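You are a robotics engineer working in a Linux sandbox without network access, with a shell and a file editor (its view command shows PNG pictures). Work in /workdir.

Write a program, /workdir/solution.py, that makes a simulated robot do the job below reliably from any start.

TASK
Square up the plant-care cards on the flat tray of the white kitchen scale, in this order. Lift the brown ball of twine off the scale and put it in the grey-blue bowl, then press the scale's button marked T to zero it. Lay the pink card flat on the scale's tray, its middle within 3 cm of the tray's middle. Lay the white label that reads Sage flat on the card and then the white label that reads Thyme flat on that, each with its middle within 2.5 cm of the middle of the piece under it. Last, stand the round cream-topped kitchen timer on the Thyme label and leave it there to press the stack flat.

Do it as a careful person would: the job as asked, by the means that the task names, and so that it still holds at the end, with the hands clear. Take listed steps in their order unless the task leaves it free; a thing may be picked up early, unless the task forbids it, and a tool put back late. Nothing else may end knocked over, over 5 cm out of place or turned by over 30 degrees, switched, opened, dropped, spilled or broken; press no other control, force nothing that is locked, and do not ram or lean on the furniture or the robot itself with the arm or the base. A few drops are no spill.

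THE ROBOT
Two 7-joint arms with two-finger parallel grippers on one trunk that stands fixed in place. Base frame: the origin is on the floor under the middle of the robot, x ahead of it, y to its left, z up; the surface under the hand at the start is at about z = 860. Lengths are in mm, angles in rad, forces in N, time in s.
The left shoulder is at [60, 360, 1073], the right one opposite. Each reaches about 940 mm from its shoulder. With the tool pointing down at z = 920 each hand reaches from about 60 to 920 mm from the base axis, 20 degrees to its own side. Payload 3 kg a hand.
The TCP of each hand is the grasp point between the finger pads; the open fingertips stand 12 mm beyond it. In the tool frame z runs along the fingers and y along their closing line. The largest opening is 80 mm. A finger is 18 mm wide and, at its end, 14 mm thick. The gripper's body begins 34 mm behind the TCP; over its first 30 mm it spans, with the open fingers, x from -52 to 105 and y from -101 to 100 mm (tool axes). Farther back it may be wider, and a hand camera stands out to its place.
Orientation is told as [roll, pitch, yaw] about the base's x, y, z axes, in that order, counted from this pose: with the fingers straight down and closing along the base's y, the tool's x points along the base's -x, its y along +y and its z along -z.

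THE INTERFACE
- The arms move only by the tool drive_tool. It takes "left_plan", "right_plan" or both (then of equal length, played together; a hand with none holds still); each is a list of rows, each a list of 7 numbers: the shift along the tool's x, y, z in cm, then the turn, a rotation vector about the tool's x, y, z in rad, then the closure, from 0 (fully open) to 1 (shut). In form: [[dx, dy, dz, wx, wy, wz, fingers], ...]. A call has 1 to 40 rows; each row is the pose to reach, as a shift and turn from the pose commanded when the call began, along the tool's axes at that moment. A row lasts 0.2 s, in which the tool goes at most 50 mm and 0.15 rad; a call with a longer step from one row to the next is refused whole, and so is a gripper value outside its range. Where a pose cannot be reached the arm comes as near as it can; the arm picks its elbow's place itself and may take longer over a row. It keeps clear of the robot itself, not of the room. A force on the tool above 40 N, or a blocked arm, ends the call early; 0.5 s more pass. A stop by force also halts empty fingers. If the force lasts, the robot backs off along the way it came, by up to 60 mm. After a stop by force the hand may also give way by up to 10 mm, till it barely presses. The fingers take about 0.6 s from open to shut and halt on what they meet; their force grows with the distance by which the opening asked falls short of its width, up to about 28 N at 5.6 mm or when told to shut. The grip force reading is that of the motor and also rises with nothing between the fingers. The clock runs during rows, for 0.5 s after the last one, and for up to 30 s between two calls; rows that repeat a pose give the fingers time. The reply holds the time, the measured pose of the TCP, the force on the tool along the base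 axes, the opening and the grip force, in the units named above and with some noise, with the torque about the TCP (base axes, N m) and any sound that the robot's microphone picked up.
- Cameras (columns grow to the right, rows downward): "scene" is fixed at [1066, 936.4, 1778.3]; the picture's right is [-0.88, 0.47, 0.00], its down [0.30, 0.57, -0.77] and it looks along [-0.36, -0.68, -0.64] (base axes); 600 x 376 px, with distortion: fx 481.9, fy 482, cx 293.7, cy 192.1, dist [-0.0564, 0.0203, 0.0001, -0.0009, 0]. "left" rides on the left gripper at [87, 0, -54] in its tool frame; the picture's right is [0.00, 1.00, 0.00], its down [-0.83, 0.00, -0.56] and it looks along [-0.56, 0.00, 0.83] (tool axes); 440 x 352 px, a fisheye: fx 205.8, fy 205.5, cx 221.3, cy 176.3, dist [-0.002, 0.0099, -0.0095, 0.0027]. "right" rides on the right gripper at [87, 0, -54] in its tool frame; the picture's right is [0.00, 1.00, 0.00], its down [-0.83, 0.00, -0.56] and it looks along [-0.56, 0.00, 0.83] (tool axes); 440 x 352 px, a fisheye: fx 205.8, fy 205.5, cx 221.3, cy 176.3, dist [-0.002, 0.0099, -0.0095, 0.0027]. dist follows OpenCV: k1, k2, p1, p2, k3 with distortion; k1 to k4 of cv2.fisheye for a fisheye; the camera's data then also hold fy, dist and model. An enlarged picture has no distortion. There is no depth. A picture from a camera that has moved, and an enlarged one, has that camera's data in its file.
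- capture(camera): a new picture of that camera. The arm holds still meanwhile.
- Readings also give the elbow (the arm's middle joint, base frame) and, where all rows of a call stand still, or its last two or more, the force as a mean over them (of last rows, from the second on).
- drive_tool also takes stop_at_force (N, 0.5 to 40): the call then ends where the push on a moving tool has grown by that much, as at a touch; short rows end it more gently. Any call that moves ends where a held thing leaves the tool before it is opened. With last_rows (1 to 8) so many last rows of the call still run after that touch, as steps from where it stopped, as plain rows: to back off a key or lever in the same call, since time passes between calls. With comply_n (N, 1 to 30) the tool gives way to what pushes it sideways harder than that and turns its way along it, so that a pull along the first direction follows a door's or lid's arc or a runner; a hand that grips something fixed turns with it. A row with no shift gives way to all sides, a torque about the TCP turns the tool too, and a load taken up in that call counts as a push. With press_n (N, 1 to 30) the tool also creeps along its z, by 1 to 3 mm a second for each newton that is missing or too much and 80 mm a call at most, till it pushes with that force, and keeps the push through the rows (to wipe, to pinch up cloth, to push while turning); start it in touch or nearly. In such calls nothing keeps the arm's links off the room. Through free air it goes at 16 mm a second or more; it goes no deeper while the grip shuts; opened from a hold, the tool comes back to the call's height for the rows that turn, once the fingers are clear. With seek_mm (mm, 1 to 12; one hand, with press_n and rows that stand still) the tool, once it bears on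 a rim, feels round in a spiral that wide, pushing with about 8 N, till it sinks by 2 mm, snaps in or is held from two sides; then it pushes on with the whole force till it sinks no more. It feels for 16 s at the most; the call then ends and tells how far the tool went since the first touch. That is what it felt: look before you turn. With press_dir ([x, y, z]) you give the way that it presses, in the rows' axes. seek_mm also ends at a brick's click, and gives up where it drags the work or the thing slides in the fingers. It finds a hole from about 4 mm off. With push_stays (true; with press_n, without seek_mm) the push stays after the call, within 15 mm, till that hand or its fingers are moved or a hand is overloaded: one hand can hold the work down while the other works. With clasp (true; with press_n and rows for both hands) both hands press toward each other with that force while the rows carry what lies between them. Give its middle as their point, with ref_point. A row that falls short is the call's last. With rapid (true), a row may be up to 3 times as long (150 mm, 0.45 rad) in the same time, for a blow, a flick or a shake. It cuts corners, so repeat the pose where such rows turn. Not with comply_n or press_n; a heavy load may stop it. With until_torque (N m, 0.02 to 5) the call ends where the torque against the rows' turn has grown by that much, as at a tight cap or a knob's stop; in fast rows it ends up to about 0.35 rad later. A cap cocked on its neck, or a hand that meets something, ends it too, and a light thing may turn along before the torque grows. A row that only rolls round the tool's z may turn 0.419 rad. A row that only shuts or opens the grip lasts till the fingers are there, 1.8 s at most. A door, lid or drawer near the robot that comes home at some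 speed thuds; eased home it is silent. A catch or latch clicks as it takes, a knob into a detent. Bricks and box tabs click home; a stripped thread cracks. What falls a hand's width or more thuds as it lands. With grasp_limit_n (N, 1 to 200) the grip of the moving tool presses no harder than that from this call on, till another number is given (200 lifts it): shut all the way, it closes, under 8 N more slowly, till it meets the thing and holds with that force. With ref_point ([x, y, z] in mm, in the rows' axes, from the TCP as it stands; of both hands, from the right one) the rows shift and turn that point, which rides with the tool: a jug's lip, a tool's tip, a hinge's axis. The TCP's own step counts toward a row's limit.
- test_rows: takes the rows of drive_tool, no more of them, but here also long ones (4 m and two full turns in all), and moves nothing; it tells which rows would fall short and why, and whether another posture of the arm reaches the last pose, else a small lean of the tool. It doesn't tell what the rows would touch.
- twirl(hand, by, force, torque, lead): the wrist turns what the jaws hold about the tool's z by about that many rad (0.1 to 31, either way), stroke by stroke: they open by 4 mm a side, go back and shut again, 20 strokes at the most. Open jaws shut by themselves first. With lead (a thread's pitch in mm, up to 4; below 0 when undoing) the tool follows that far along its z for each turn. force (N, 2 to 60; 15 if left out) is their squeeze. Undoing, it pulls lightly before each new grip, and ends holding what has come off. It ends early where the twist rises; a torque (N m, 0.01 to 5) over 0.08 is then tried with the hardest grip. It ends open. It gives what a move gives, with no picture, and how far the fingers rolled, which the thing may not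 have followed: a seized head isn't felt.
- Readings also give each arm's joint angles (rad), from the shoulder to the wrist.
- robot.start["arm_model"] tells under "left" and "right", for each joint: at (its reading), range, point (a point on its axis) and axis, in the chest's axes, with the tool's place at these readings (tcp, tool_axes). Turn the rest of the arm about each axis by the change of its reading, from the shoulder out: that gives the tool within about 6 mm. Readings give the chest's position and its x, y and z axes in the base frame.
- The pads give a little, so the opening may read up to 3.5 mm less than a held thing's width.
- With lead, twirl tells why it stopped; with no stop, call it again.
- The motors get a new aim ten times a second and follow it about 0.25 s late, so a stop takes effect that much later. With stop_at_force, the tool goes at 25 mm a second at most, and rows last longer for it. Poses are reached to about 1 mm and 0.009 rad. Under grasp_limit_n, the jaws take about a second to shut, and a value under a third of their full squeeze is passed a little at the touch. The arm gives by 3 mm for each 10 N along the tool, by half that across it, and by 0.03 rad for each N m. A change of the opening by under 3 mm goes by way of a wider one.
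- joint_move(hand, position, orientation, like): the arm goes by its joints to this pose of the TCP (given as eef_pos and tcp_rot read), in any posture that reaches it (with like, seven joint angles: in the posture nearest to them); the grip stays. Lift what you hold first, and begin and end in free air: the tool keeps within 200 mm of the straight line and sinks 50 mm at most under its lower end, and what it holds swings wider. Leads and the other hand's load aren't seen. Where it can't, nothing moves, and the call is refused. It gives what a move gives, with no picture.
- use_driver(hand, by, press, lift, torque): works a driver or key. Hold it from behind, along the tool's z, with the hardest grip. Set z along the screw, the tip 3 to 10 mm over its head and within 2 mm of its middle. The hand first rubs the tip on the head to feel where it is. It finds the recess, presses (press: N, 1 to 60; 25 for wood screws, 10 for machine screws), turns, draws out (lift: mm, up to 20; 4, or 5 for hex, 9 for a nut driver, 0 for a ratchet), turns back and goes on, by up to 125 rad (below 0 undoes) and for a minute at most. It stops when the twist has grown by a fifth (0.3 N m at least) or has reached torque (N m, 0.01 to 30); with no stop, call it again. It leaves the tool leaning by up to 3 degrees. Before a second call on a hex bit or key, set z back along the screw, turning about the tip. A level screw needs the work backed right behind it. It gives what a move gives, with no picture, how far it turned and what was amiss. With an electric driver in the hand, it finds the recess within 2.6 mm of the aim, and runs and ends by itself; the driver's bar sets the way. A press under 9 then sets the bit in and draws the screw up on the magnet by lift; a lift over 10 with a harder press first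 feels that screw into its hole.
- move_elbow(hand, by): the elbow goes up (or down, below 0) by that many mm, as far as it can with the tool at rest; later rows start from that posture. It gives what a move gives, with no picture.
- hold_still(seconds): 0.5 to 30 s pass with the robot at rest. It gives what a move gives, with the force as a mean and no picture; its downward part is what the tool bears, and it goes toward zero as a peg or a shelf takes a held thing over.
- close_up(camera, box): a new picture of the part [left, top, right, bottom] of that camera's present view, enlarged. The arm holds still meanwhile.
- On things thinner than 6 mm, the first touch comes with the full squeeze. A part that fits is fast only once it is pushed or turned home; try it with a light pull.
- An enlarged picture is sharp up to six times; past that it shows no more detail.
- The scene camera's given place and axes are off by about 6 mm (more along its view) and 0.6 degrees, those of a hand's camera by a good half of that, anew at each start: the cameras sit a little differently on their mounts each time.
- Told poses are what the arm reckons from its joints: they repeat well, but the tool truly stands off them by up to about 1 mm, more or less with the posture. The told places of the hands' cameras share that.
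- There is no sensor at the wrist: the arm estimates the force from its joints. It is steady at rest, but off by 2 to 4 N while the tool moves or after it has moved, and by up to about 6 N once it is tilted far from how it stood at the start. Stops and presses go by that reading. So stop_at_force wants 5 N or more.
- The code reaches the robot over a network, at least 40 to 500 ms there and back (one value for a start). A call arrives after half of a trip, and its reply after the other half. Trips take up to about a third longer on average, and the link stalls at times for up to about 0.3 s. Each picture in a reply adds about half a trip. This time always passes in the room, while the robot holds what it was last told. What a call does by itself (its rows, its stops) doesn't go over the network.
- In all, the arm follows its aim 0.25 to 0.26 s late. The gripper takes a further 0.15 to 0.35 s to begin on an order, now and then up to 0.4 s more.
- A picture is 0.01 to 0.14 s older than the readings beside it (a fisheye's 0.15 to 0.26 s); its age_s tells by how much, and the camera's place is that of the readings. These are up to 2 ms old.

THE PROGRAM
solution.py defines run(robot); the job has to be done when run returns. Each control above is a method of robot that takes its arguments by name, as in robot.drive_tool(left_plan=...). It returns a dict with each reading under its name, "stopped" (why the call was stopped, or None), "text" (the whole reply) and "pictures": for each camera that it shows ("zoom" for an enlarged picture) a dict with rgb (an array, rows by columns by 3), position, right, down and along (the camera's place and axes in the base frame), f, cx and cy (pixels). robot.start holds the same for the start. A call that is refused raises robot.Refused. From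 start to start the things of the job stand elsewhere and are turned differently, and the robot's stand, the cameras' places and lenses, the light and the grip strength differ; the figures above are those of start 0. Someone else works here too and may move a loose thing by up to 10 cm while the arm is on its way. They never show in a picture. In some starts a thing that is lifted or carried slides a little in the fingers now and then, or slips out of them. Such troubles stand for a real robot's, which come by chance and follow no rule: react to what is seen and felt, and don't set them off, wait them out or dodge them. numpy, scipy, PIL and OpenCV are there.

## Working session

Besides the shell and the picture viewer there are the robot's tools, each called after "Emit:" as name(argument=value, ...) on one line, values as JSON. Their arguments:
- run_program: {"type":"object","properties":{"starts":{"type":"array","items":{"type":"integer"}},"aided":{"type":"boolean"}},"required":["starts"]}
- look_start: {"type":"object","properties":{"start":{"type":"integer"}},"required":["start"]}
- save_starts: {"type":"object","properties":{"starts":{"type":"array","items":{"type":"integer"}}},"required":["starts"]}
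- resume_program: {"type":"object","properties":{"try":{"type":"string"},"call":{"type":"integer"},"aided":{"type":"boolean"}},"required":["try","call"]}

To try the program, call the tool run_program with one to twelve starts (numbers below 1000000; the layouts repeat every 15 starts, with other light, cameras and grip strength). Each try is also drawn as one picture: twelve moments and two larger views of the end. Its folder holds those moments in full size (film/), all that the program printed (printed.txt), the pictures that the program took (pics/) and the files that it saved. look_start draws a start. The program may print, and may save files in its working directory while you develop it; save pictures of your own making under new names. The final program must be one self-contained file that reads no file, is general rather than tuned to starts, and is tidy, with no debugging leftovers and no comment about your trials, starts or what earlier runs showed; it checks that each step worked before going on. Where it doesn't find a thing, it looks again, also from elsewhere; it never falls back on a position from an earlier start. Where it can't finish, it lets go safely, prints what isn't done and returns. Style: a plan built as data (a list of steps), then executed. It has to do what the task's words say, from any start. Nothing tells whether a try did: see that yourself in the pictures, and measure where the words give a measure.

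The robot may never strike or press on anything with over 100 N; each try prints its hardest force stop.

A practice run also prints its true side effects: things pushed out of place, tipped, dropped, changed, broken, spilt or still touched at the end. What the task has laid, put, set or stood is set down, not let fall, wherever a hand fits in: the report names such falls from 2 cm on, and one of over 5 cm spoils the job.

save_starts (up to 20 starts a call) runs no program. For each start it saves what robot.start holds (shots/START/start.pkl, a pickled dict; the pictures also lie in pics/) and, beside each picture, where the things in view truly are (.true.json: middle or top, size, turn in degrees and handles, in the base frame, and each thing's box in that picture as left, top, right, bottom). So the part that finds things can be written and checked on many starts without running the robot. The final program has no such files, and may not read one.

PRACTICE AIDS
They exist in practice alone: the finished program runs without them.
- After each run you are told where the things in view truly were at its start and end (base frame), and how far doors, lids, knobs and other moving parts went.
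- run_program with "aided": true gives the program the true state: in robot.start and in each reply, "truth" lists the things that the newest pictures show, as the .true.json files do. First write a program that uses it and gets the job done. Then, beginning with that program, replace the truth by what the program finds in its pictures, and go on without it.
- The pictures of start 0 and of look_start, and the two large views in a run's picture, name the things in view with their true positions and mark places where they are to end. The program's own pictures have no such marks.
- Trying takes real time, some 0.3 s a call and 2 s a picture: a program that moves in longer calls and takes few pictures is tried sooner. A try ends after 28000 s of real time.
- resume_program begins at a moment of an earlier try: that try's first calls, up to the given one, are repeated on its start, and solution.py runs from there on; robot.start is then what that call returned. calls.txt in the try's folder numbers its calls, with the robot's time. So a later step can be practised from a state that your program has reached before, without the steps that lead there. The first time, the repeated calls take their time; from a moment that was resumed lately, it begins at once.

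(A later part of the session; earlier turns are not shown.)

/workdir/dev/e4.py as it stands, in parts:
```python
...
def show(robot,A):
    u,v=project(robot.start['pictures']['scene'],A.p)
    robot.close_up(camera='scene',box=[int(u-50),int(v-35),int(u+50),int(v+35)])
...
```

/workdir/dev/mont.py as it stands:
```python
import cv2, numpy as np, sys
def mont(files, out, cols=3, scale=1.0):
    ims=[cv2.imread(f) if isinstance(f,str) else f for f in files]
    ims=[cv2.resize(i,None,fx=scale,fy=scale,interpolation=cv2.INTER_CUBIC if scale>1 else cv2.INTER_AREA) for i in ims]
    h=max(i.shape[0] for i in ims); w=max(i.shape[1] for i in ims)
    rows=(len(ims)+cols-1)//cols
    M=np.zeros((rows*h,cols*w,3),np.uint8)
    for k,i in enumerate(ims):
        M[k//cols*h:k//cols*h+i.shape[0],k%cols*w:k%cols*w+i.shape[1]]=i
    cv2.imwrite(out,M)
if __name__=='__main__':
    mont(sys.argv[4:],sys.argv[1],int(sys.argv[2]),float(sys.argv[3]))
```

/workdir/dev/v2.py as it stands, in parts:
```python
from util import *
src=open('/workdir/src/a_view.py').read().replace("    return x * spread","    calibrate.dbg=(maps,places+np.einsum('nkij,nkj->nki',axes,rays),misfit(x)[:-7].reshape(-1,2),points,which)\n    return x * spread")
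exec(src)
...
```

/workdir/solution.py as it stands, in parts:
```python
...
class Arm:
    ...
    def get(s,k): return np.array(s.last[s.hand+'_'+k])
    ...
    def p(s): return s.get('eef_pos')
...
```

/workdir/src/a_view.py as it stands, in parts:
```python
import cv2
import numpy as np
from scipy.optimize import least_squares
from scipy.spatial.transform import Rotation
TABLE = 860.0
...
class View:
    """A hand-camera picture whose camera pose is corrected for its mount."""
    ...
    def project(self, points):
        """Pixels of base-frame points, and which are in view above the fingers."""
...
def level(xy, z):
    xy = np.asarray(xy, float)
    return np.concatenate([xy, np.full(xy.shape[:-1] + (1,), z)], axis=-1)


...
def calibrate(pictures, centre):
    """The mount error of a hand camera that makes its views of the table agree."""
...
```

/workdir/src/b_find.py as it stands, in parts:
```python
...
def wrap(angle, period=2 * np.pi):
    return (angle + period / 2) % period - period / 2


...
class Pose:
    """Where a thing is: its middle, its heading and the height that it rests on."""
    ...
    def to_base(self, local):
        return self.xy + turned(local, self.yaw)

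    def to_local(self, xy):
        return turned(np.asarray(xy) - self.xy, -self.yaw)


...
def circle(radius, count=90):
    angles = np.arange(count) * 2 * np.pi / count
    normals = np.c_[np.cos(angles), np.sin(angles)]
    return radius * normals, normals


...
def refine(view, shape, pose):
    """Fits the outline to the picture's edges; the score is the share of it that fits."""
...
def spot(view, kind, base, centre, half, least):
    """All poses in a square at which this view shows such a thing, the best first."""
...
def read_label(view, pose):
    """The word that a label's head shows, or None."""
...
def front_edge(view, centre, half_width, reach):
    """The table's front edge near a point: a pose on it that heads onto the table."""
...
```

```bash
cd /workdir && for r in 006 007; do ls runs/${r}_start0/pics | grep -v scene | grep png | tr '\n' ' '; echo; done; cat runs/006_start0/printed.txt | cut -c1-160 | head -70; python3 dev/mont.py dev/m1.png 3 1 $(ls runs/006_start0/pics/*_left.png runs/006_start0/pics/*_right.png | grep -v 000_) runs/009_start15/pics/036_zoom.png
```

```text
000_left.png 000_right.png 
000_left.png 000_right.png 010_zoom.png 011_left.png 029_right.png 030_zoom.png 058_zoom.png 062_zoom.png 063_right.png 068_zoom.png 069_right.png 074_zoom.png 100_zoom.png 101_left.png 112_zoom.png 121_zoom.png 122_left.png 133_zoom.png 137_zoom.png 139_right.png 150_zoom.png 
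top
0.7 4 30 0 card moved [-25.   0.   0.] 0.0 tool-card [-13.9  -0.1  12.3] z 873.4 873.3 f [0.13 0.26 1.18] [-2.94  0.08  5.15] [2.3 0.6 6.3] None
0.7 4 30 0 card moved [4. 0. 0.] 0.0 tool-card [-72.4   0.1  11.3] z 872.2 872.3 f [ 0.41  1.2  -0.23] [-1.12 -0.49  4.04] [-1.7 -1.8  2.6] stopped in row 5 (ri
top
-0.3 4 30 0 card moved [-15.   0.   0.] -1.0 tool-card [-24.4   0.2  12.1] z 873.3 873.1 f [0.56 0.47 0.68] [-0.14 -0.27  2.54] [ 2.7 -1.5  3. ] None
-0.3 4 30 0 card moved [32.  1.  0.] 1.0 tool-card [-73.   -0.5  11.5] z 872.3 872.5 f [ 0.35  0.67 -0.03] [0.88 0.77 1.33] [-1.2  0.4  2.1] None
top
-0.7 4 30 0 card moved [-1. -1.  0.] 0.0 tool-card [-39.2   0.5  12.4] z 873.2 873.4 f [-0.25  0.68  0.44] [-0.71  0.7   0.44] [ 0.3 -0.7  0.7] None
-0.7 4 30 0 card moved [32.  3.  0.] -1.0 tool-card [-72.5  -3.2  11.8] z 873.1 872.8 f [-1.26 -0.62  1.88] [-1.6   0.11 -0.04] [-0.8  0.4 -0.7] None
top
0.7 8 30 0 card moved [-15.   1.   0.] 0.0 tool-card [-24.6  -1.   12.1] z 873.4 873.1 f [-0.64 -0.09  0.79] [-0.63 -0.83  3.55] [2.6 1.3 4.2] None
0.7 8 30 0 card moved [3. 0. 0.] 1.0 tool-card [-72.1   0.3  11.4] z 872.4 872.4 f [-0.41 -0.53  0.16] [-1.01  1.09  2.95] [-0.7 -1.   1. ] stopped in row 3 (ri
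top
1.5 4 30 0 card moved [-24.   1.   0.] 0.0 tool-card [-15.3  -0.5  12.4] z 873.5 873.4 f [0.23 0.35 1.16] [-2.39  0.76  5.35] [2.1 1.2 4.7] None
1.5 4 30 0 card moved [0. 0. 0.] 0.0 tool-card [-78.3   0.   11.3] z 872.3 872.3 f [-0.43  0.37  0.25] [-0.44  0.71  3.98] [ 0.1  0.7 -0.1] stopped in row 3 (ri
0.7 4 30 -0.2 card moved [0. 0. 0.] 0.0 tool-card [-70.1   0.3  12.7] z 873.8 873.7 f [ 0.3  -1.01  1.48] [ 0.21 -0.21  2.1 ] [-0.8  0.5  2. ] stopped in row 5 
top
0.7 4 30 -0.2 card moved [-27.   0.   0.] 0.0 tool-card [-13.1  -0.1  13.9] z 874.7 874.9 f [0.72 1.03 0.35] [-0.81  0.72  4.95] [ 2.1 -0.4  5.1] None
```

```bash
cd /workdir && cat runs/007_start0/printed.txt | cut -c1-160 | head -70; P=runs/007_start0/pics; python3 dev/mont.py dev/m1.png 3 1 $P/011_left.png $P/063_right.png $P/069_right.png $P/101_left.png $P/122_left.png runs/009_start15/pics/036_zoom.png
```

```text
[ 710.4  -60.2 1000. ] [ 0.44   0.876  0.25   0.939 -0.195  1.346  0.646]
   T ball of twine [710.0, -60.0, 913.0] -90.0 0
ball 73.1 27.8
   T ball of twine [709.0, -60.0, 914.0] -90.0 0
touch [790.6 149.3 906.1] [-1.   0.5  1. ] stopped in row 13 (l
   T ball of twine [790.0, 149.0, 899.0] -90.0 0
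   T ball of twine [790.0, 149.0, 899.0] -90.0 0
touch [ 603.9 -113.8  891.4] [ 0.3 -0.9  2.3] stopped in row 11 (r
 [1.745, -4.712]
chest position: [-0.1, -0.1, 1072.8]
chest axes: [[1.0, 0.0, 0.0001], [0.0, 1.0, 0.0], [-0.0001, 0.0, 1.0]]
heard: click
stopped in row 11 (right hand): the force on the tool changed by as much as was asked; the commanded pose now lies on the row's line, as far along as the tool g
touch [649.  -60.1 890.2] [-0.3 -0.3  1.9] stopped in row 11 (r
   T index card [695.0, -253.0, 861.0] 0.0 0
   T index card [627.0, -252.0, 861.0] 1.0 0
   T index card [591.0, -250.0, 860.0] -3.0 0
   T index card [591.0, -250.0, 860.0] -3.0 0
pinch 0.9 28.2 [ 549.8 -250.   860.4]
   T index card [591.0, -250.0, 861.0] -3.0 0
   T index card [592.0, -250.0, 887.0] -3.0 1
   T index card [598.0, -54.0, 887.0] -3.0 2
[1.82 0.94 1.03]
   T index card [600.0, -55.0, 880.0] -3.0 1
   T index card [600.0, -55.0, 878.0] -3.0 0
   T index card [600.0, -55.0, 878.0] -3.0 0
push [544.3 -55.2 890.7] [-0.8  0.8  1.5] None
push [570.3 -54.5 891.3] [-1.2 -0.5  0.2] None
push [593.6 -55.9 891. ] [-1.4  0.3  0.5] stopped in row 8 (right hand): the force on the tool changed by as much as was asked; the commanded pose now lies on t
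push [619.2 -54.1 891.4] [0.7 0.  2. ] None
push [624.9 -55.6 891.4] [-1.1  0.4  0. ] stopped in row 3 (right hand): the force on the tool changed by as much as was asked; the commanded pose now lies on t
   T index card [668.0, -52.0, 879.0] 1.0 0
touch [583.  133.1 872.3] [ 0.9 -0.9  1.5] stopped in row 8 (le
label 37.4 7.3
   T sage plant label [605.0, 100.0, 861.0] 0.0 0
   T sage plant label [606.0, 99.0, 930.0] 0.0 0
[633.4 -72.7 931.1] [0.002 0.002 1.56 ] [ 0.915  0.7   -0.353  1.45   0.265  1.038  2.065]
   T sage plant label [667.0, -52.0, 920.0] 90.0 0
touch [635.2 -73.1 891.3] [ 0.8 -0.4  1.4] stopped in row 9 (le
   T sage plant label [669.0, -52.0, 880.0] 90.0 0
   T sage plant label [669.0, -52.0, 880.0] 90.0 0
touch [670.2 367.8 872.2] [-1.3 -0.6  1.5] stopped in row 8 (le
label 36.9 27.7
   T thyme plant label [691.0, 335.0, 861.0] 0.0 0
   T thyme plant label [691.0, 334.0, 931.0] 0.0 0
[633.6 -73.  928.4] [ 0.002 -0.003  1.564] [ 0.969  0.721 -0.424  1.445  0.318  1.047  2.044]
   T thyme plant label [667.0, -51.0, 917.0] 90.0 0
touch [634.8 -73.2 893.3] [ 0.5 -0.8  2.4] stopped in row 9 (le
   T thyme plant label [669.0, -51.0, 882.0] 90.0 0
   T thyme plant label [669.0, -51.0, 882.0] 90.0 0
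timer 61.0 27.9
   T kitchen timer [809.0, -301.0, 877.0] 170.0 0
touch [656.2 -53.  912.4] [0.1 0.3 0.9] stopped in row 8 (ri
```

View /workdir/dev/m1.png

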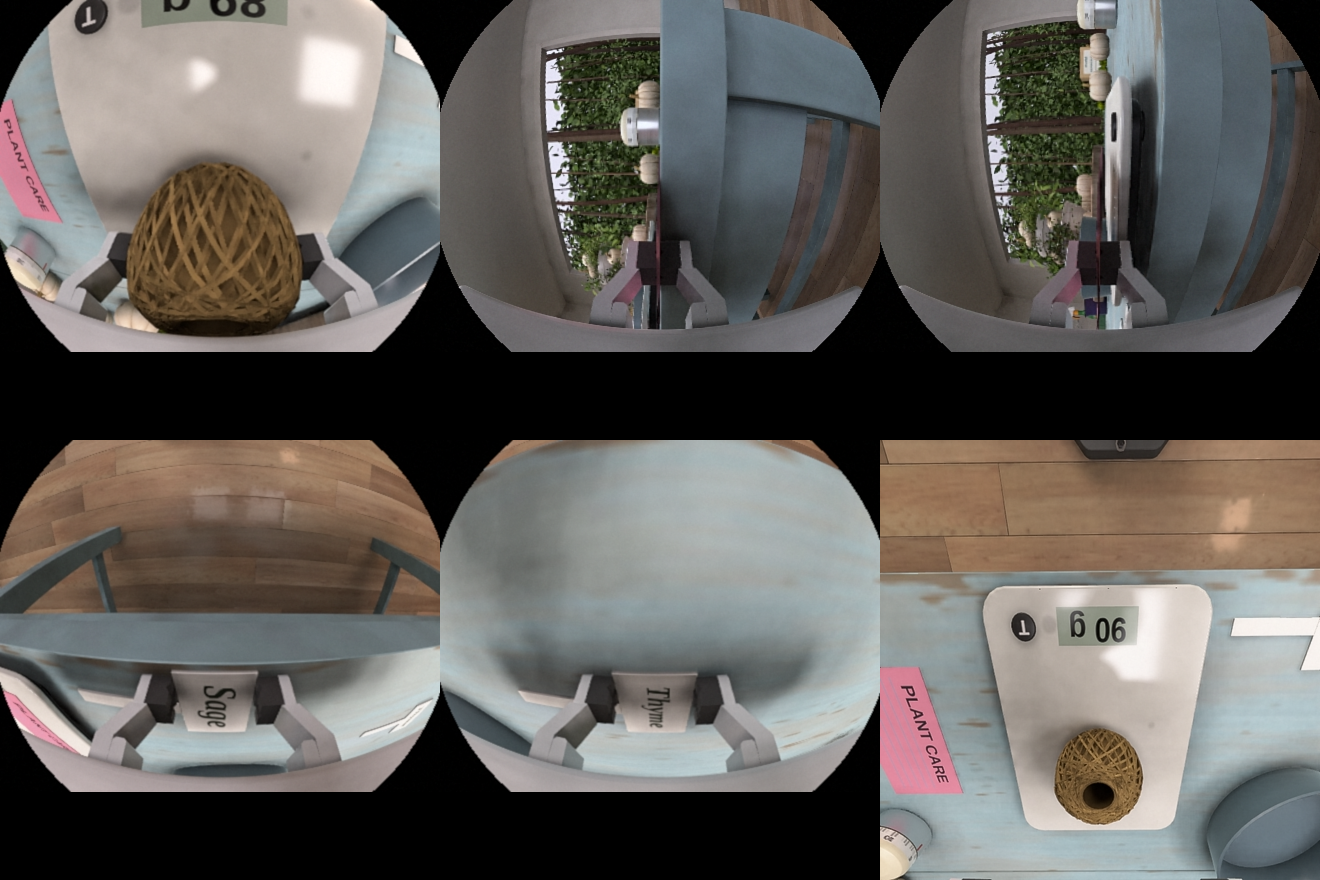

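```bash
cd /workdir && python3 - <<'E'
s=open('src/a_view.py').read()
s=s.replace('''import cv2
import numpy as np
''','''"""Squares up the plant-care cards on the kitchen scale.

Lengths are in mm and angles in rad, in the robot's base frame. Things are found by
fitting their outlines to pictures from the hand cameras. PLAN, at the end, lists the
steps; each is checked, and tried again from a fresh look where it did not work.
"""
from dataclasses import dataclass
from typing import Callable

import cv2
import numpy as np
''',1)
open('src/a_view.py','w').write(s)
E
cat > src/c_arm.py <<'E'


# ---------------------------------------------------------------- the arms

FINGERTIP = 12.3
CLEAR = TABLE + 115
WRIST_BACK, WRIST_ASIDE, WRIST_REACH = 207.0, 88.0, 708.0
WRIST_ROLL = {"left": (-3.6, 2.06), "right": (-2.06, 3.6)}
DOWNWARD = np.diag([-1.0, 1.0, -1.0])
UP = np.array([0.0, 0.0, 1.0])


class Trouble(Exception):
    """Something did not go as planned; the step may be tried again."""


def facing(yaw=0.0, pitch=0.0, roll=0.0):
    """Tool axes: fingers down at no pitch or roll, the camera behind them as seen along yaw."""
    return Rotation.from_euler("xyz", [roll, pitch, yaw]).as_matrix() @ DOWNWARD


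def heading(yaw):
    return np.array([np.cos(yaw), np.sin(yaw)])


def apart(first, second):
    return np.linalg.norm(np.asarray(first)[:2] - np.asarray(second)[:2])


def between(first, second, step):
    """Tool poses from the first (left out) to the second, one for each row."""
    (start, axes), (end, end_axes) = first, second
    turn = Rotation.from_matrix(axes.T @ end_axes).as_rotvec()
    count = int(np.ceil(max(1, np.linalg.norm(end - start) / step, np.linalg.norm(turn) / 0.12)))
    return [(start + (end - start) * share, axes @ Rotation.from_rotvec(turn * share).as_matrix())
            for share in np.arange(1, count + 1) / count]


class Arm:
    """One arm, with its gripper and its camera."""

    def __init__(self, robot, hand):
        self.robot, self.hand, self.reply = robot, hand, robot.start
        self.side = 1 if hand == "left" else -1
        self.shoulder = np.add(robot.start["chest position"], robot.start["arm_model"][hand]["point"][1])
        self.closure = 0.0
        self.holding = None
        self.mount = np.zeros(6)

    def reading(self, name):
        return np.array(self.reply[f"{self.hand}_{name}"])

    @property
    def position(self):
        return self.reading("eef_pos")

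    @property
    def axes(self):
        roll, pitch, yaw = self.reading("tcp_rot")
        return facing(yaw, pitch, roll)

    @property
    def pose(self):
        return self.position, self.axes

    def azimuth(self, xy):
        return np.arctan2(xy[1] - self.shoulder[1], xy[0] - self.shoulder[0])

    def unwound(self, yaw, xy):
        """The same yaw, counted within the wrist's travel at that place."""
        middle = self.azimuth(xy) + np.mean(WRIST_ROLL[self.hand])
        return middle + wrap(yaw - middle)

    def nearest_yaw(self, yaw, xy):
        return np.clip(self.unwound(yaw, xy), *(self.azimuth(xy) + WRIST_ROLL[self.hand]))

    def overreach(self, position, axes):
        """How far beyond the arm's reach a pose lies; below zero if within it."""
        along, outward = axes[:, 2], np.r_[heading(self.azimuth(position)), 0]
        aside = outward - along * (outward @ along)
        wrist = position - WRIST_BACK * along - WRIST_ASIDE * aside / np.linalg.norm(aside)
        return np.linalg.norm(wrist - self.shoulder) - WRIST_REACH

    def pointing(self, *positions):
        """Axes that head away from the shoulder and lean no more than these places need."""
        for pitch in np.arange(0, -0.7, -0.02):
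            axes = facing(self.azimuth(positions[0]), pitch)
            if all(self.overreach(position, axes) < 0 for position in positions):
                break
        return axes

    def rows(self, poses):
        position, axes = self.pose
        return [[*map(float, axes.T @ (place - position) / 10),
                 *map(float, Rotation.from_matrix(axes.T @ turn).as_rotvec()), self.closure]
                for place, turn in poses]

    def drive(self, poses, **options):
        """Plays the poses as rows, and tells whether the motion was stopped."""
        while poses:
            count = next((k for k, row in enumerate(self.rows(poses[:40]))
                          if np.linalg.norm(row[3:6]) > 2.8), 40)
            plan = {f"{self.hand}_plan": self.rows(poses[:count])}
            self.reply = self.robot.drive_tool(**plan, **options)
            if self.holding and self.reading("finger_gap") < self.holding[1]:
                name, self.holding = self.holding[0], None
                raise Trouble(f"the {name} slipped out of the fingers")
            if self.reply["stopped"]:
                return True
            poses = poses[count:]
        return False

    def follow(self, waypoints, step=35.0, **options):
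        """Moves through the poses in straight lines."""
        poses = [self.pose]
        for waypoint in waypoints:
            poses += between(poses[-1], waypoint, step)
        if self.drive(poses[1:] + poses[-1:], **options):
            raise Trouble(f"the {self.hand} hand was stopped on its way")

    def move(self, position, axes=None, **options):
        self.follow([(position, self.axes if axes is None else axes)], **options)

    def settle(self, position, axes):
        """Takes out what is left of the error after a longer move."""
        for _ in range(2):
            if np.linalg.norm(self.position - position) > 0.6:
                self.move(position, axes)

    def travel(self, position, axes, height=CLEAR, step=35.0):
        """Goes to a pose at no less than the given height, turning the way the wrist allows."""
        start, start_axes = self.pose
        lifted, above = (level(place[:2], max(place[2], height)) for place in (start, position))
        yaws = [self.unwound(np.arctan2(-turn[0, 1], turn[1, 1]), place)
                for place, turn in ((start, start_axes), (position, axes))]
        waypoints = [(lifted, start_axes), (above, axes), (position, axes)]
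        if abs(yaws[1] - yaws[0]) > 2.5:
            waypoints.insert(1, ((lifted + above) / 2, facing(np.mean(yaws))))
        self.follow(waypoints, step)

    def swing(self, position, axes, like):
        """Goes to a pose by the joints, into the posture nearest to the given one."""
        angles = Rotation.from_matrix(axes @ DOWNWARD).as_euler("xyz")
        self.reply = self.robot.joint_move(hand=self.hand, position=position.tolist(),
                                           orientation=angles.tolist(), like=list(map(float, like)))
        if self.reply["stopped"]:
            raise Trouble(f"the {self.hand} arm was stopped as it turned over")

    def feel(self, lowest, force=6.0, step=1.0):
        """Sinks gently to a height, and tells whether it touched something on the way."""
        goal = level(self.position[:2], lowest), self.axes
        return self.drive(between(self.pose, goal, step), stop_at_force=force)

    def touch(self, expected, slack=5.0):
        """Sinks until it bears on something, which must be at about the expected height."""
        if self.position[2] > expected + slack + 3 and self.feel(expected + slack, 9.0, 4.0):
            raise Trouble(f"something is in the way under the {self.hand} hand")
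        if not self.feel(expected - slack - 3):
            raise Trouble(f"the {self.hand} hand found nothing to bear on")

    def preset(self, gap):
        """Sets the opening that the fingers take with the next move."""
        self.closure, self.holding = 1 - gap / 80, None

    def release(self, gap):
        self.preset(gap)
        self.drive([self.pose] * 4)

    def grip(self, name, narrowest, widest, force=200.0):
        """Shuts the fingers on a thing and checks its width."""
        self.preset(0)
        self.drive([self.pose] * 5, grasp_limit_n=force)
        if not narrowest < self.reading("finger_gap") < widest:
            raise Trouble(f"the fingers missed the {name}")
        self.holding = name, narrowest

    def picture(self):
        return self.robot.capture(camera=self.hand)["pictures"][self.hand]

    def view(self):
        return View(self.picture(), self.mount)

    def zoom(self, view, points):
        """An enlarged view of the part of a picture just taken that shows the points."""
        pixels, _ = view.project(points)
        size = np.array(view.rgb.shape[1::-1])
        low = pixels.min(axis=0).clip(0, size - 40)
        box = np.r_[low, pixels.max(axis=0).clip(low + 40, size)].astype(int).tolist()
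        return View(self.robot.close_up(camera=self.hand, box=box)["pictures"]["zoom"], self.mount)
E
cat > src/d_scene.py <<'E'


# ---------------------------------------------------------------- finding things

@dataclass
class Thing:
    """A thing's shape, the hand that deals with it, and how it is looked at."""
    kind: str
    hand: str
    look_height: float
    least_score: float


THINGS = {
    "scale": Thing("scale", "right", 200, 0.7),
    "ball": Thing("ball", "left", 135, 0.6),
    "bowl": Thing("bowl", "left", 185, 0.6),
    "card": Thing("card", "right", 130, 0.6),
    "Sage": Thing("label", "left", 115, 0.6),
    "Thyme": Thing("label", "left", 115, 0.6),
    "timer": Thing("timer", "right", 135, 0.55),
}
# The left hand's viewpoints, as x, y, height over the table, yaw, pitch and roll;
# the right hand takes their mirror images.
VIEWPOINTS = [(580, 260, 290, 0, 0, 0), (670, 260, 200, -1, 0, 0), (670, 260, 200, 1, 0, 0),
              (600, 220, 150, 0, 0.35, 0), (640, 200, 220, 0, 0, -0.35)]
VIEWPOINT_SHIFTS = [(0, 0, 0), (60, 90, 20), (40, -20, 50)]
PARKED = np.array([500.0, 400.0, TABLE + 220])
BOWL_FLOOR = TABLE + 4


class Scene:
    """The two arms and what their cameras have found on the table."""

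    def __init__(self, robot):
        self.robot = robot
        self.arms = {hand: Arm(robot, hand) for hand in ("left", "right")}
        self.known = {}
        self.views = []
        self.surveys = 0

    def park(self, arm):
        place = PARKED * [1, arm.side, 1]
        if np.linalg.norm(arm.position - place) > 20:
            arm.travel(place, facing())

    def take(self, hand):
        """That arm, with the other one out of its way."""
        self.park(self.arms["right" if hand == "left" else "left"])
        return self.arms[hand]

    def survey(self):
        """Looks over the table from several viewpoints, which differ from time to time."""
        shift = VIEWPOINT_SHIFTS[self.surveys % len(VIEWPOINT_SHIFTS)]
        self.surveys += 1
        self.views = []
        for hand in self.arms:
            arm = self.take(hand)
            pictures = []
            for x, y, height, yaw, pitch, roll in VIEWPOINTS:
                position = np.add([x, y, TABLE + height], shift) * [1, arm.side, 1]
                arm.travel(position, facing(arm.side * yaw, pitch, arm.side * roll))
                pictures.append(arm.picture())
            if not arm.mount.any():
                mount = calibrate(pictures, (680, arm.side * 240))
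                arm.mount = arm.mount if mount is None else mount
            self.views += [(View(picture, arm.mount), (720, arm.side * 220)) for picture in pictures]

    def on_scale(self, xy, margin=0.0):
        scale = self.known.get("scale")
        return scale is not None and bool(np.all(
            np.abs(scale.to_local(xy)) < np.array([SCALE_LENGTH, SCALE_WIDTH]) / 2 + margin))

    def sightings(self, view, kind, centre, half, least=0.35):
        """Where a view seems to show such a thing, on the table or on the scale."""
        found = [pose for pose in spot(view, kind, TABLE, centre, half, least)
                 if kind == "scale" or not self.on_scale(pose.xy)]
        scale = self.known.get("scale")
        if scale and kind not in ("scale", "bowl") and apart(scale.xy, centre) < half + SCALE_LENGTH / 2:
            found += [pose for pose in spot(view, kind, TRAY, scale.xy, SCALE_LENGTH / 2, least)
                      if self.on_scale(pose.xy)]
        return sorted(found, key=lambda pose: -pose.score)

    def leads(self, kind):
        """Where the last survey showed such a thing; what many views agree on comes first."""
        poses = [pose for view, centre in self.views for pose in self.sightings(view, kind, centre, 330)]
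        return sorted(poses, key=lambda pose: -pose.score - sum(
            other.score ** 2 for other in poses if apart(pose.xy, other.xy) < 12))

    def inspect(self, name, lead):
        """Looks closely at a place: the thing's pose if it is there, and the wide view."""
        thing = THINGS[name]
        shape, arm = SHAPES[thing.kind], self.take(thing.hand)
        position = level(lead.xy, lead.base + thing.look_height)
        arm.travel(position, arm.pointing(position))
        view = arm.view()
        around = lead.xy + circle(shape.radius + 22)[0]
        close = arm.zoom(view, np.r_[level(around, lead.base), level(around, lead.base + shape.height)])
        for pose in spot(close, thing.kind, lead.base, lead.xy, 20, thing.least_score):
            if self.identify(name, close, pose):
                return pose, view
        return None, view

    @staticmethod
    def identify(name, view, pose):
        """Checks a label's word, and turns the scale's pose so that it agrees with its button."""
        if name == "scale":
            for pose.yaw in (wrap(pose.yaw, np.pi), wrap(pose.yaw, np.pi) + np.pi):
                if spot(view, "button", TRAY, pose.to_base(BUTTON), 10, 0.7):
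                    return True
            return False
        return name not in WORDS or read_label(view, pose) == name

    def trail(self, name, follow_ups):
        """Places to look for a thing: where it was, then where surveys show one."""
        def lists():
            yield [self.known[name]] if name in self.known else []
            yield self.leads(THINGS[name].kind)[:12]
            for _ in VIEWPOINT_SHIFTS[1:]:
                self.survey()
                yield self.leads(THINGS[name].kind)[:12]

        for leads in lists():
            visited = []
            while (follow_ups or leads) and len(visited) < 4:
                lead = (follow_ups or leads).pop(0)
                if all(apart(lead.xy, seen.xy) > 12 or lead.base != seen.base for seen in visited):
                    visited.append(lead)
                    yield lead

    def find(self, name):
        """A thing's present pose, from a close look."""
        follow_ups = []
        for lead in self.trail(name, follow_ups):
            pose, view = self.inspect(name, lead)
            if pose:
                self.known[name] = pose
                return pose
            follow_ups[:] = self.sightings(view, THINGS[name].kind, lead.xy, 170, 0.45)[:3]
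        raise Trouble(f"the {name} cannot be found")

    def table_edge(self, y):
        """The table's front edge at y, as a pose that heads onto the table."""
        arm = self.take("right")
        guess = np.array([self.known["scale"].xy[0] - SCALE_LENGTH / 2, y])
        for reach in (90, 50, 50, 90):
            arm.travel(level(guess + [97, 0], TABLE + 150), facing())
            edge = front_edge(arm.view(), guess, 100, reach)
            if edge and apart(edge.xy, guess) < 5:
                return edge
            guess = edge.xy if edge else guess - [40, 0]
        raise Trouble("the table's edge cannot be found")

    def clearance(self, xy, yaw):
        """The level gap between the gripper's body, when it is low, and the tall things."""
        gaps = [np.inf]
        for name, radius in (("bowl", BOWL_RADIUS + 2), ("timer", TIMER_RADIUS)):
            if name in self.known:
                local = Pose(np.asarray(xy), yaw).to_local(self.known[name].xy)
                for low, high in (((-26, -101), (26, 101)), ((-105, -40), (52, 40))):
                    gaps.append(np.linalg.norm(local - local.clip(low, high)) - radius)
        return min(gaps)
E
cat > src/e_job.py <<'E'


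# ---------------------------------------------------------------- the job

OVERHANG = 35.0
PINCH_YAW, PINCH_INSET = -0.45, 19.0
PINCH_POSTURE = (1.0, 0.55, -0.45, 2.55, -2.3, 1.33, 1.6)
BUTTON_BERTH = 7.0
# Ways to hold a label: the place on it, the hand's yaw against its own, and the width there.
LABEL_GRIPS = [((33.5, 21.0), -np.pi / 2, HEAD_DEPTH), ((33.5, -21.0), np.pi / 2, HEAD_DEPTH),
               ((0.0, 0.0), np.pi, STEM_WIDTH), ((0.0, 0.0), 0.0, STEM_WIDTH)]
STACK_TOP = {"card": TRAY + CARD_THICK, "Sage": TRAY + CARD_THICK + LABEL_THICK,
             "Thyme": TRAY + CARD_THICK + 2 * LABEL_THICK}


class Job(Scene):
    """The actions that the plan is made of, and their checks."""

    def __init__(self, robot):
        super().__init__(robot)
        self.zeroed = False
        self.edge = None

    def take_stock(self):
        self.survey()
        for name in ("scale", "timer", "bowl"):
            self.find(name)

    def has_stock(self):
        return "bowl" in self.known

    def take_round(self, name, radius, grip_height):
        """Grips a round thing from above; gives the hand's axes."""
        pose, arm = self.known[name], self.take(THINGS[name].hand)
        position = level(pose.xy, pose.base + grip_height)
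        axes = arm.pointing(position, position + 60 * UP)
        arm.preset(80)
        arm.travel(position - 50 * axes[:, 2], axes, pose.base + 100)
        arm.settle(position - 50 * axes[:, 2], axes)
        arm.move(position, axes, step=5, stop_at_force=9)
        arm.grip(name, 2 * radius - 12, 2 * radius + 4)
        return axes

    def ball_to_bowl(self):
        arm, grip_height = self.take("left"), 42
        self.take_round("ball", BALL_RADIUS, grip_height)
        height = TABLE + BOWL_HEIGHT + grip_height + 14
        for _ in range(3):
            bowl = self.known["bowl"]
            above = level(bowl.xy - 12 * heading(arm.azimuth(bowl.xy)), height)
            arm.travel(above, arm.pointing(above), height, step=25)
            seen = refine(arm.view(), SHAPES["bowl"], bowl)
            if seen.score > 0.35 and apart(seen.xy, bowl.xy) < 8:
                break
            self.find("bowl")
        arm.touch(BOWL_FLOOR + grip_height, slack=12)
        self.known["ball"] = Pose(arm.position[:2], base=BOWL_FLOOR)
        arm.release(80)
        arm.move(arm.position - 70 * arm.axes[:, 2], step=15)

    def ball_in_bowl(self):
        ball = self.find("ball")
        return apart(ball.xy, self.known["bowl"].xy) < BOWL_RADIUS - 25

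    def press_tare(self):
        button = self.find("scale").to_base(BUTTON)
        arm = self.take("right")
        above = level(button, TRAY + FINGERTIP + 12)
        arm.preset(0)
        arm.travel(above, facing(), step=25)
        arm.settle(above, facing())
        arm.feel(TRAY + FINGERTIP - 3, force=8)
        self.zeroed = "click" in arm.reply["text"]
        arm.move(above + 30 * UP, step=12)

    def is_zeroed(self):
        return self.zeroed

    def stroke(self, start, end, base, yaw, pitch):
        """Slides the card along under two fingertips that press lightly on it."""
        arm, axes = self.take("right"), facing(yaw, pitch)
        height = base + CARD_THICK + FINGERTIP * np.cos(pitch) + 9 * np.sin(pitch)
        back = FINGERTIP * np.sin(pitch) * heading(yaw)
        arm.preset(30)
        arm.travel(level(start + back, height + 25), axes)
        arm.settle(level(start + back, height + 25), axes)
        arm.touch(height)
        height = arm.position[2]
        pressed = level(start + back, height - 2), axes
        slid = level(end + back, height - 2), axes
        poses = between(arm.pose, pressed, 1) + [pressed] + between(pressed, slid, 6) + [slid]
        arm.drive(poses + between(slid, (slid[0] + 20 * UP, axes), 7))
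        if arm.reply["stopped"]:
            raise Trouble("the fingers stuck on the card")

    def overhang(self, card):
        corners = card.to_base([(CARD_LENGTH / 2, 0), (-CARD_LENGTH / 2, 0)])
        return -self.edge.to_local(corners)[:, 0].min()

    def draw_card_to_edge(self):
        """Drags the card until its near end juts out over the table's edge."""
        card = self.known["card"]
        if self.edge is None:
            self.edge = self.table_edge((card.xy[1] + self.known["scale"].xy[1]) / 2)
            card = self.find("card")
        inward = heading(self.edge.yaw)
        for _ in range(8):
            missing = OVERHANG - self.overhang(card)
            if missing < 4:
                return
            ways = [(yaw, card.xy + along * inward) for along in (38, 15, -10, -35)
                    for yaw in (0, 0.4, -0.4, 0.8, -0.8, 1.57)]
            length = min(missing + min(0.25 * missing, 9), 130)
            yaw, start = max(ways, key=lambda way: min(12, *(
                self.clearance(way[1] - share * length * inward, way[0]) for share in (0, 0.3, 0.6, 1))))
            length = min(length, self.edge.to_local(start)[0] - 35)
            self.stroke(start, start - length * inward, TABLE, yaw, 0.0)
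            self.known["card"] = Pose(card.xy - 0.7 * length * inward, card.yaw)
            card = self.find("card")
        raise Trouble("the card does not come to the table's edge")

    def lift_card_onto_scale(self):
        """Pinches the jutting end with a level hand and lays the card on the scale's front."""
        arm, card, scale = self.take("right"), self.known["card"], self.known["scale"]
        along = np.r_[heading(self.edge.yaw + PINCH_YAW), 0]
        aside = np.cross(along, UP)
        axes = np.c_[aside, np.cross(along, aside), along]
        depth, side = self.edge.to_local(card.xy)
        pinch = level(self.edge.to_base([-PINCH_INSET, side + 17]), TABLE + CARD_THICK / 2)
        shift = self.edge.to_local(scale.to_base([-SCALE_LENGTH / 2, BUTTON_BERTH]))[1] - side
        laid = level(self.edge.to_base([3 - PINCH_INSET, side + 17 + shift]), TRAY + 1.5)
        back = np.r_[-55 * heading(self.edge.yaw), 0]
        posture = arm.reading("joint angles")
        arm.preset(30)
        arm.travel(pinch + back / 2 + 140 * UP, facing())
        arm.swing(pinch + back + 90 * UP, axes, PINCH_POSTURE)
        try:
            arm.move(pinch + back, axes)
            arm.settle(pinch + back, axes)
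            arm.move(pinch, axes, step=5, stop_at_force=10)
            arm.settle(pinch, axes)
            arm.grip("card", 0.35, 3)
            arm.follow([(level(place[:2], TRAY + 10), axes) for place in (pinch, laid)], step=10)
            arm.move(laid, axes, step=3)
            self.known["card"] = Pose(card.xy + (laid - pinch)[:2], card.yaw, TRAY)
        finally:
            arm.release(8)
            arm.move(arm.position + back, step=8)
            arm.move(level(arm.position[:2], CLEAR))
            arm.swing(arm.position + 20 * UP, facing(), posture)

    def centre_card(self):
        """Strokes the card, which lies on the scale, to the middle of the tray."""
        arm, card, scale = self.take("right"), self.known["card"], self.known["scale"]
        goal = scale.to_base(TRAY_MIDDLE)
        for _ in range(6):
            way = goal - card.xy
            distance = np.linalg.norm(way)
            if distance < 9:
                return
            way /= distance
            yaw = np.arctan2(way[1], way[0])
            start = next(card.xy - behind * way for behind in (40, 30, 20, 10, 0)
                         if self.on_scale(card.xy - behind * way, -14) or not behind)
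            length = min(1.25 * distance, 120)
            pitch = 0.3
            while arm.overreach(level(start + length * way, TRAY + 14), facing(yaw, pitch)) > 0:
                length -= 3
            self.stroke(start, start + length * way, TRAY, yaw, pitch)
            self.known["card"] = Pose(card.xy + 0.7 * length * way, card.yaw, TRAY)
            card = self.find("card")

    def card_to_tray(self):
        if self.known["card"].base == TABLE:
            self.draw_card_to_edge()
            self.lift_card_onto_scale()
            if self.find("card").base == TABLE:
                raise Trouble("the card did not stay on the scale")
        self.centre_card()

    def card_on_tray(self):
        card = self.find("card")
        return card.base == TRAY and apart(card.xy, self.known["scale"].to_base(TRAY_MIDDLE)) < 20

    def label_grip(self, label, goal):
        """The way of holding a label that best clears its neighbours and reaches the goal."""
        arm = self.arms["left"]

        def cost(grip):
            place, turn, _ = grip
            start, end = label.to_base(place), goal.to_base(place)
            end_yaw = arm.nearest_yaw(goal.yaw + turn, end)
            beyond = [arm.overreach(level(xy, TRAY + 30), facing()) for xy in (start, end)]
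            return (10 * max(0, 6 - self.clearance(start, label.yaw + turn))
                    + 5 * max(0, *beyond)
                    + 300 * abs(wrap(arm.nearest_yaw(label.yaw + turn, start) - label.yaw - turn))
                    + 100 * max(0, abs(wrap(end_yaw - goal.yaw - turn)) - 0.2))

        return min(LABEL_GRIPS, key=cost)

    def lay_label(self, name, under):
        arm, label, below = self.take("left"), self.known[name], self.known[under]
        goal = Pose(below.xy, np.pi + wrap(below.yaw, np.pi) if under == "card" else below.yaw)
        place, turn, width = self.label_grip(label, goal)
        position, axes = level(label.to_base(place), label.base + FINGERTIP), facing(label.yaw + turn)
        arm.preset(width + 18)
        arm.travel(position + 25 * UP, axes)
        arm.settle(position + 25 * UP, axes)
        arm.touch(position[2])
        position[2] = arm.position[2] + 0.3
        arm.move(position + 3 * UP, axes)
        arm.move(position, axes, step=2)
        arm.grip(name + " label", width - 5, width + 3, force=12)
        yaw = arm.nearest_yaw(goal.yaw + turn, goal.to_base(place))
        goal = Pose(goal.xy, yaw - turn, TRAY)
        position, axes = level(goal.to_base(place), STACK_TOP[under] + FINGERTIP), facing(yaw)
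        arm.move(arm.position + 15 * UP, step=8)
        arm.travel(position + 14 * UP, axes, TABLE + 100, step=22)
        arm.settle(position + 14 * UP, axes)
        arm.touch(position[2])
        self.known[name] = goal
        arm.move(arm.position + 0.7 * UP)
        arm.release(width + 10)
        arm.move(arm.position + 30 * UP, step=8)

    def label_on(self, name, under):
        label = self.find(name)
        return label.base == TRAY and apart(label.xy, self.known[under].xy) < 17

    def timer_place(self):
        return self.known["Thyme"].to_base([10, 0])

    def stand_timer(self):
        arm, grip_height = self.take("right"), 34
        axes = self.take_round("timer", TIMER_RADIUS, grip_height)
        position = level(self.timer_place(), STACK_TOP["Thyme"] + grip_height)
        arm.travel(position + 16 * UP, axes, position[2] + 16, step=20)
        arm.settle(position + 16 * UP, axes)
        arm.touch(position[2], slack=8)
        self.known["timer"] = Pose(position[:2], base=TRAY)
        arm.release(80)
        arm.move(arm.position - 60 * axes[:, 2], step=12)

    def timer_stands(self):
        timer = self.find("timer")
        return timer.base == TRAY and apart(timer.xy, self.timer_place()) < 14

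    def let_go(self):
        """Sets down whatever the hands hold and lifts them clear."""
        for arm in self.arms.values():
            if arm.holding:
                arm.feel(TABLE + FINGERTIP, step=3)
            if arm.position[2] < CLEAR:
                arm.release(min(80, arm.reading("finger_gap") + 14) if arm.closure == 1 else
                            80 * (1 - arm.closure))
                arm.move(level(arm.position[:2], CLEAR), step=15)

    def stand_clear(self):
        for arm in self.arms.values():
            self.park(arm)


# ---------------------------------------------------------------- the plan

@dataclass
class Step:
    words: str
    action: Callable
    check: Callable
    things: tuple = ()


PLAN = [
    Step("look over the table", Job.take_stock, Job.has_stock),
    Step("put the ball of twine in the bowl", Job.ball_to_bowl, Job.ball_in_bowl),
    Step("press T to zero the scale", Job.press_tare, Job.is_zeroed),
    Step("lay the card on the tray", Job.card_to_tray, Job.card_on_tray),
    Step("lay the Sage label on the card", Job.lay_label, Job.label_on, ("Sage", "card")),
    Step("lay the Thyme label on the Sage label", Job.lay_label, Job.label_on, ("Thyme", "Sage")),
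    Step("stand the timer on the Thyme label", Job.stand_timer, Job.timer_stands),
]
ATTEMPTS = 6


def carry_out(job, step):
    """Acts until the step's check holds; each check is also the look for the next attempt."""
    for attempt in range(ATTEMPTS + 1):
        try:
            if step.check(job, *step.things):
                return True
            if attempt < ATTEMPTS:
                step.action(job, *step.things)
        except (Trouble, job.robot.Refused) as trouble:
            print(f"While trying to {step.words}: {trouble}")
            job.let_go()
    return False


def run(robot):
    job = Job(robot)
    left_over = list(PLAN)
    try:
        while left_over and carry_out(job, left_over[0]):
            print("Done:", left_over.pop(0).words)
        job.stand_clear()
    except (Trouble, robot.Refused) as trouble:
        print("Stopped:", trouble)
    if left_over:
        print("Not done:", "; ".join(step.words for step in left_over))
E
cat > dev/log.py <<'E'


# dev only
np.set_printoptions(precision=1,suppress=True,linewidth=220)
import time as _t
def _wrap(cls,name,show):
    f=getattr(cls,name)
    def g(self,*a,**k):
        t=_t.process_time()
        try: r=f(self,*a,**k)
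        except Exception as e:
            print('   !',name,repr(e)[:200]); raise
        s=show(self,r,a,k)
        if s: print('   ',name,s,f'cpu {_t.process_time()-t:.1f}')
        return r
    setattr(cls,name,g)
_P=lambda p: p and f'({p.xy[0]:.1f},{p.xy[1]:.1f}) yaw {np.degrees(p.yaw):.1f} base {p.base:.0f} s {p.score:.2f}'
_wrap(Scene,'inspect',lambda s,r,a,k:f"{a[0]} lead {_P(a[1])} -> {_P(r[0])} t {s.arms[THINGS[a[0]].hand].reply['t']}")
_wrap(Scene,'leads',lambda s,r,a,k:f"{a[0]} {[(int(p.xy[0]),int(p.xy[1]),round(float(p.score),2)) for p in r[:8]]}")
_wrap(Scene,'table_edge',lambda s,r,a,k:_P(r))
_wrap(Scene,'survey',lambda s,r,a,k:str([(m.mount*[1,1,1,1e3,1e3,1e3]) for m in s.arms.values()]))
_wrap(Job,'stroke',lambda s,r,a,k:f"{a} F {s.arms['right'].reading('wrist_force')}")
_wrap(Job,'label_grip',lambda s,r,a,k:str(r))
_wrap(Arm,'grip',lambda s,r,a,k:f"{a[0]} gap {s.reading('finger_gap')} f {s.reading('finger_force')} at {s.position} t {s.reply['t']}")
_wrap(Arm,'touch',lambda s,r,a,k:f"exp {a[0]:.1f} at {s.position} gap {s.reading('finger_gap')} t {s.reply['t']}")
_wrap(Arm,'swing',lambda s,r,a,k:f"{s.position} {np.round(s.reading('joint angles'),2).tolist()}")
_drive=Arm.drive
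def drive(self,poses,**k):
    try: return _drive(self,poses,**k)
    finally:
        r=self.reply; err=np.linalg.norm(self.position-poses[-1][0]); ang=np.linalg.norm(Rotation.from_matrix(self.axes.T@poses[-1][1]).as_rotvec())
        heard=[l for l in r['text'].split('\n') if 'heard' in l]
        if (r['stopped'] and 'as much as was asked' not in r['stopped']) or (r['stopped'] and k.get('stop_at_force',0)>8) or (not r['stopped'] and (err>3 or ang>.02)) or heard:
            print('    drive',self.hand,'t',r['t'],self.position,'goal',poses[-1][0],f'ang {ang:.3f}','gap',self.reading('finger_gap'),'F',self.reading('wrist_force'),(r['stopped'] or '')[:150],heard)
Arm.drive=drive
E
cat > dev/build.sh <<'E'
#!/bin/bash
cd /workdir; cat src/*.py > solution.py; [ "$1" = final ] || cat dev/log.py $@ >> solution.py; python3 -m pyflakes solution.py 2>/dev/null; python3 -c "import runpy; runpy.run_path('solution.py')"; wc -l solution.py
E
chmod +x dev/build.sh; dev/build.sh
```

```text
1106 solution.py
```

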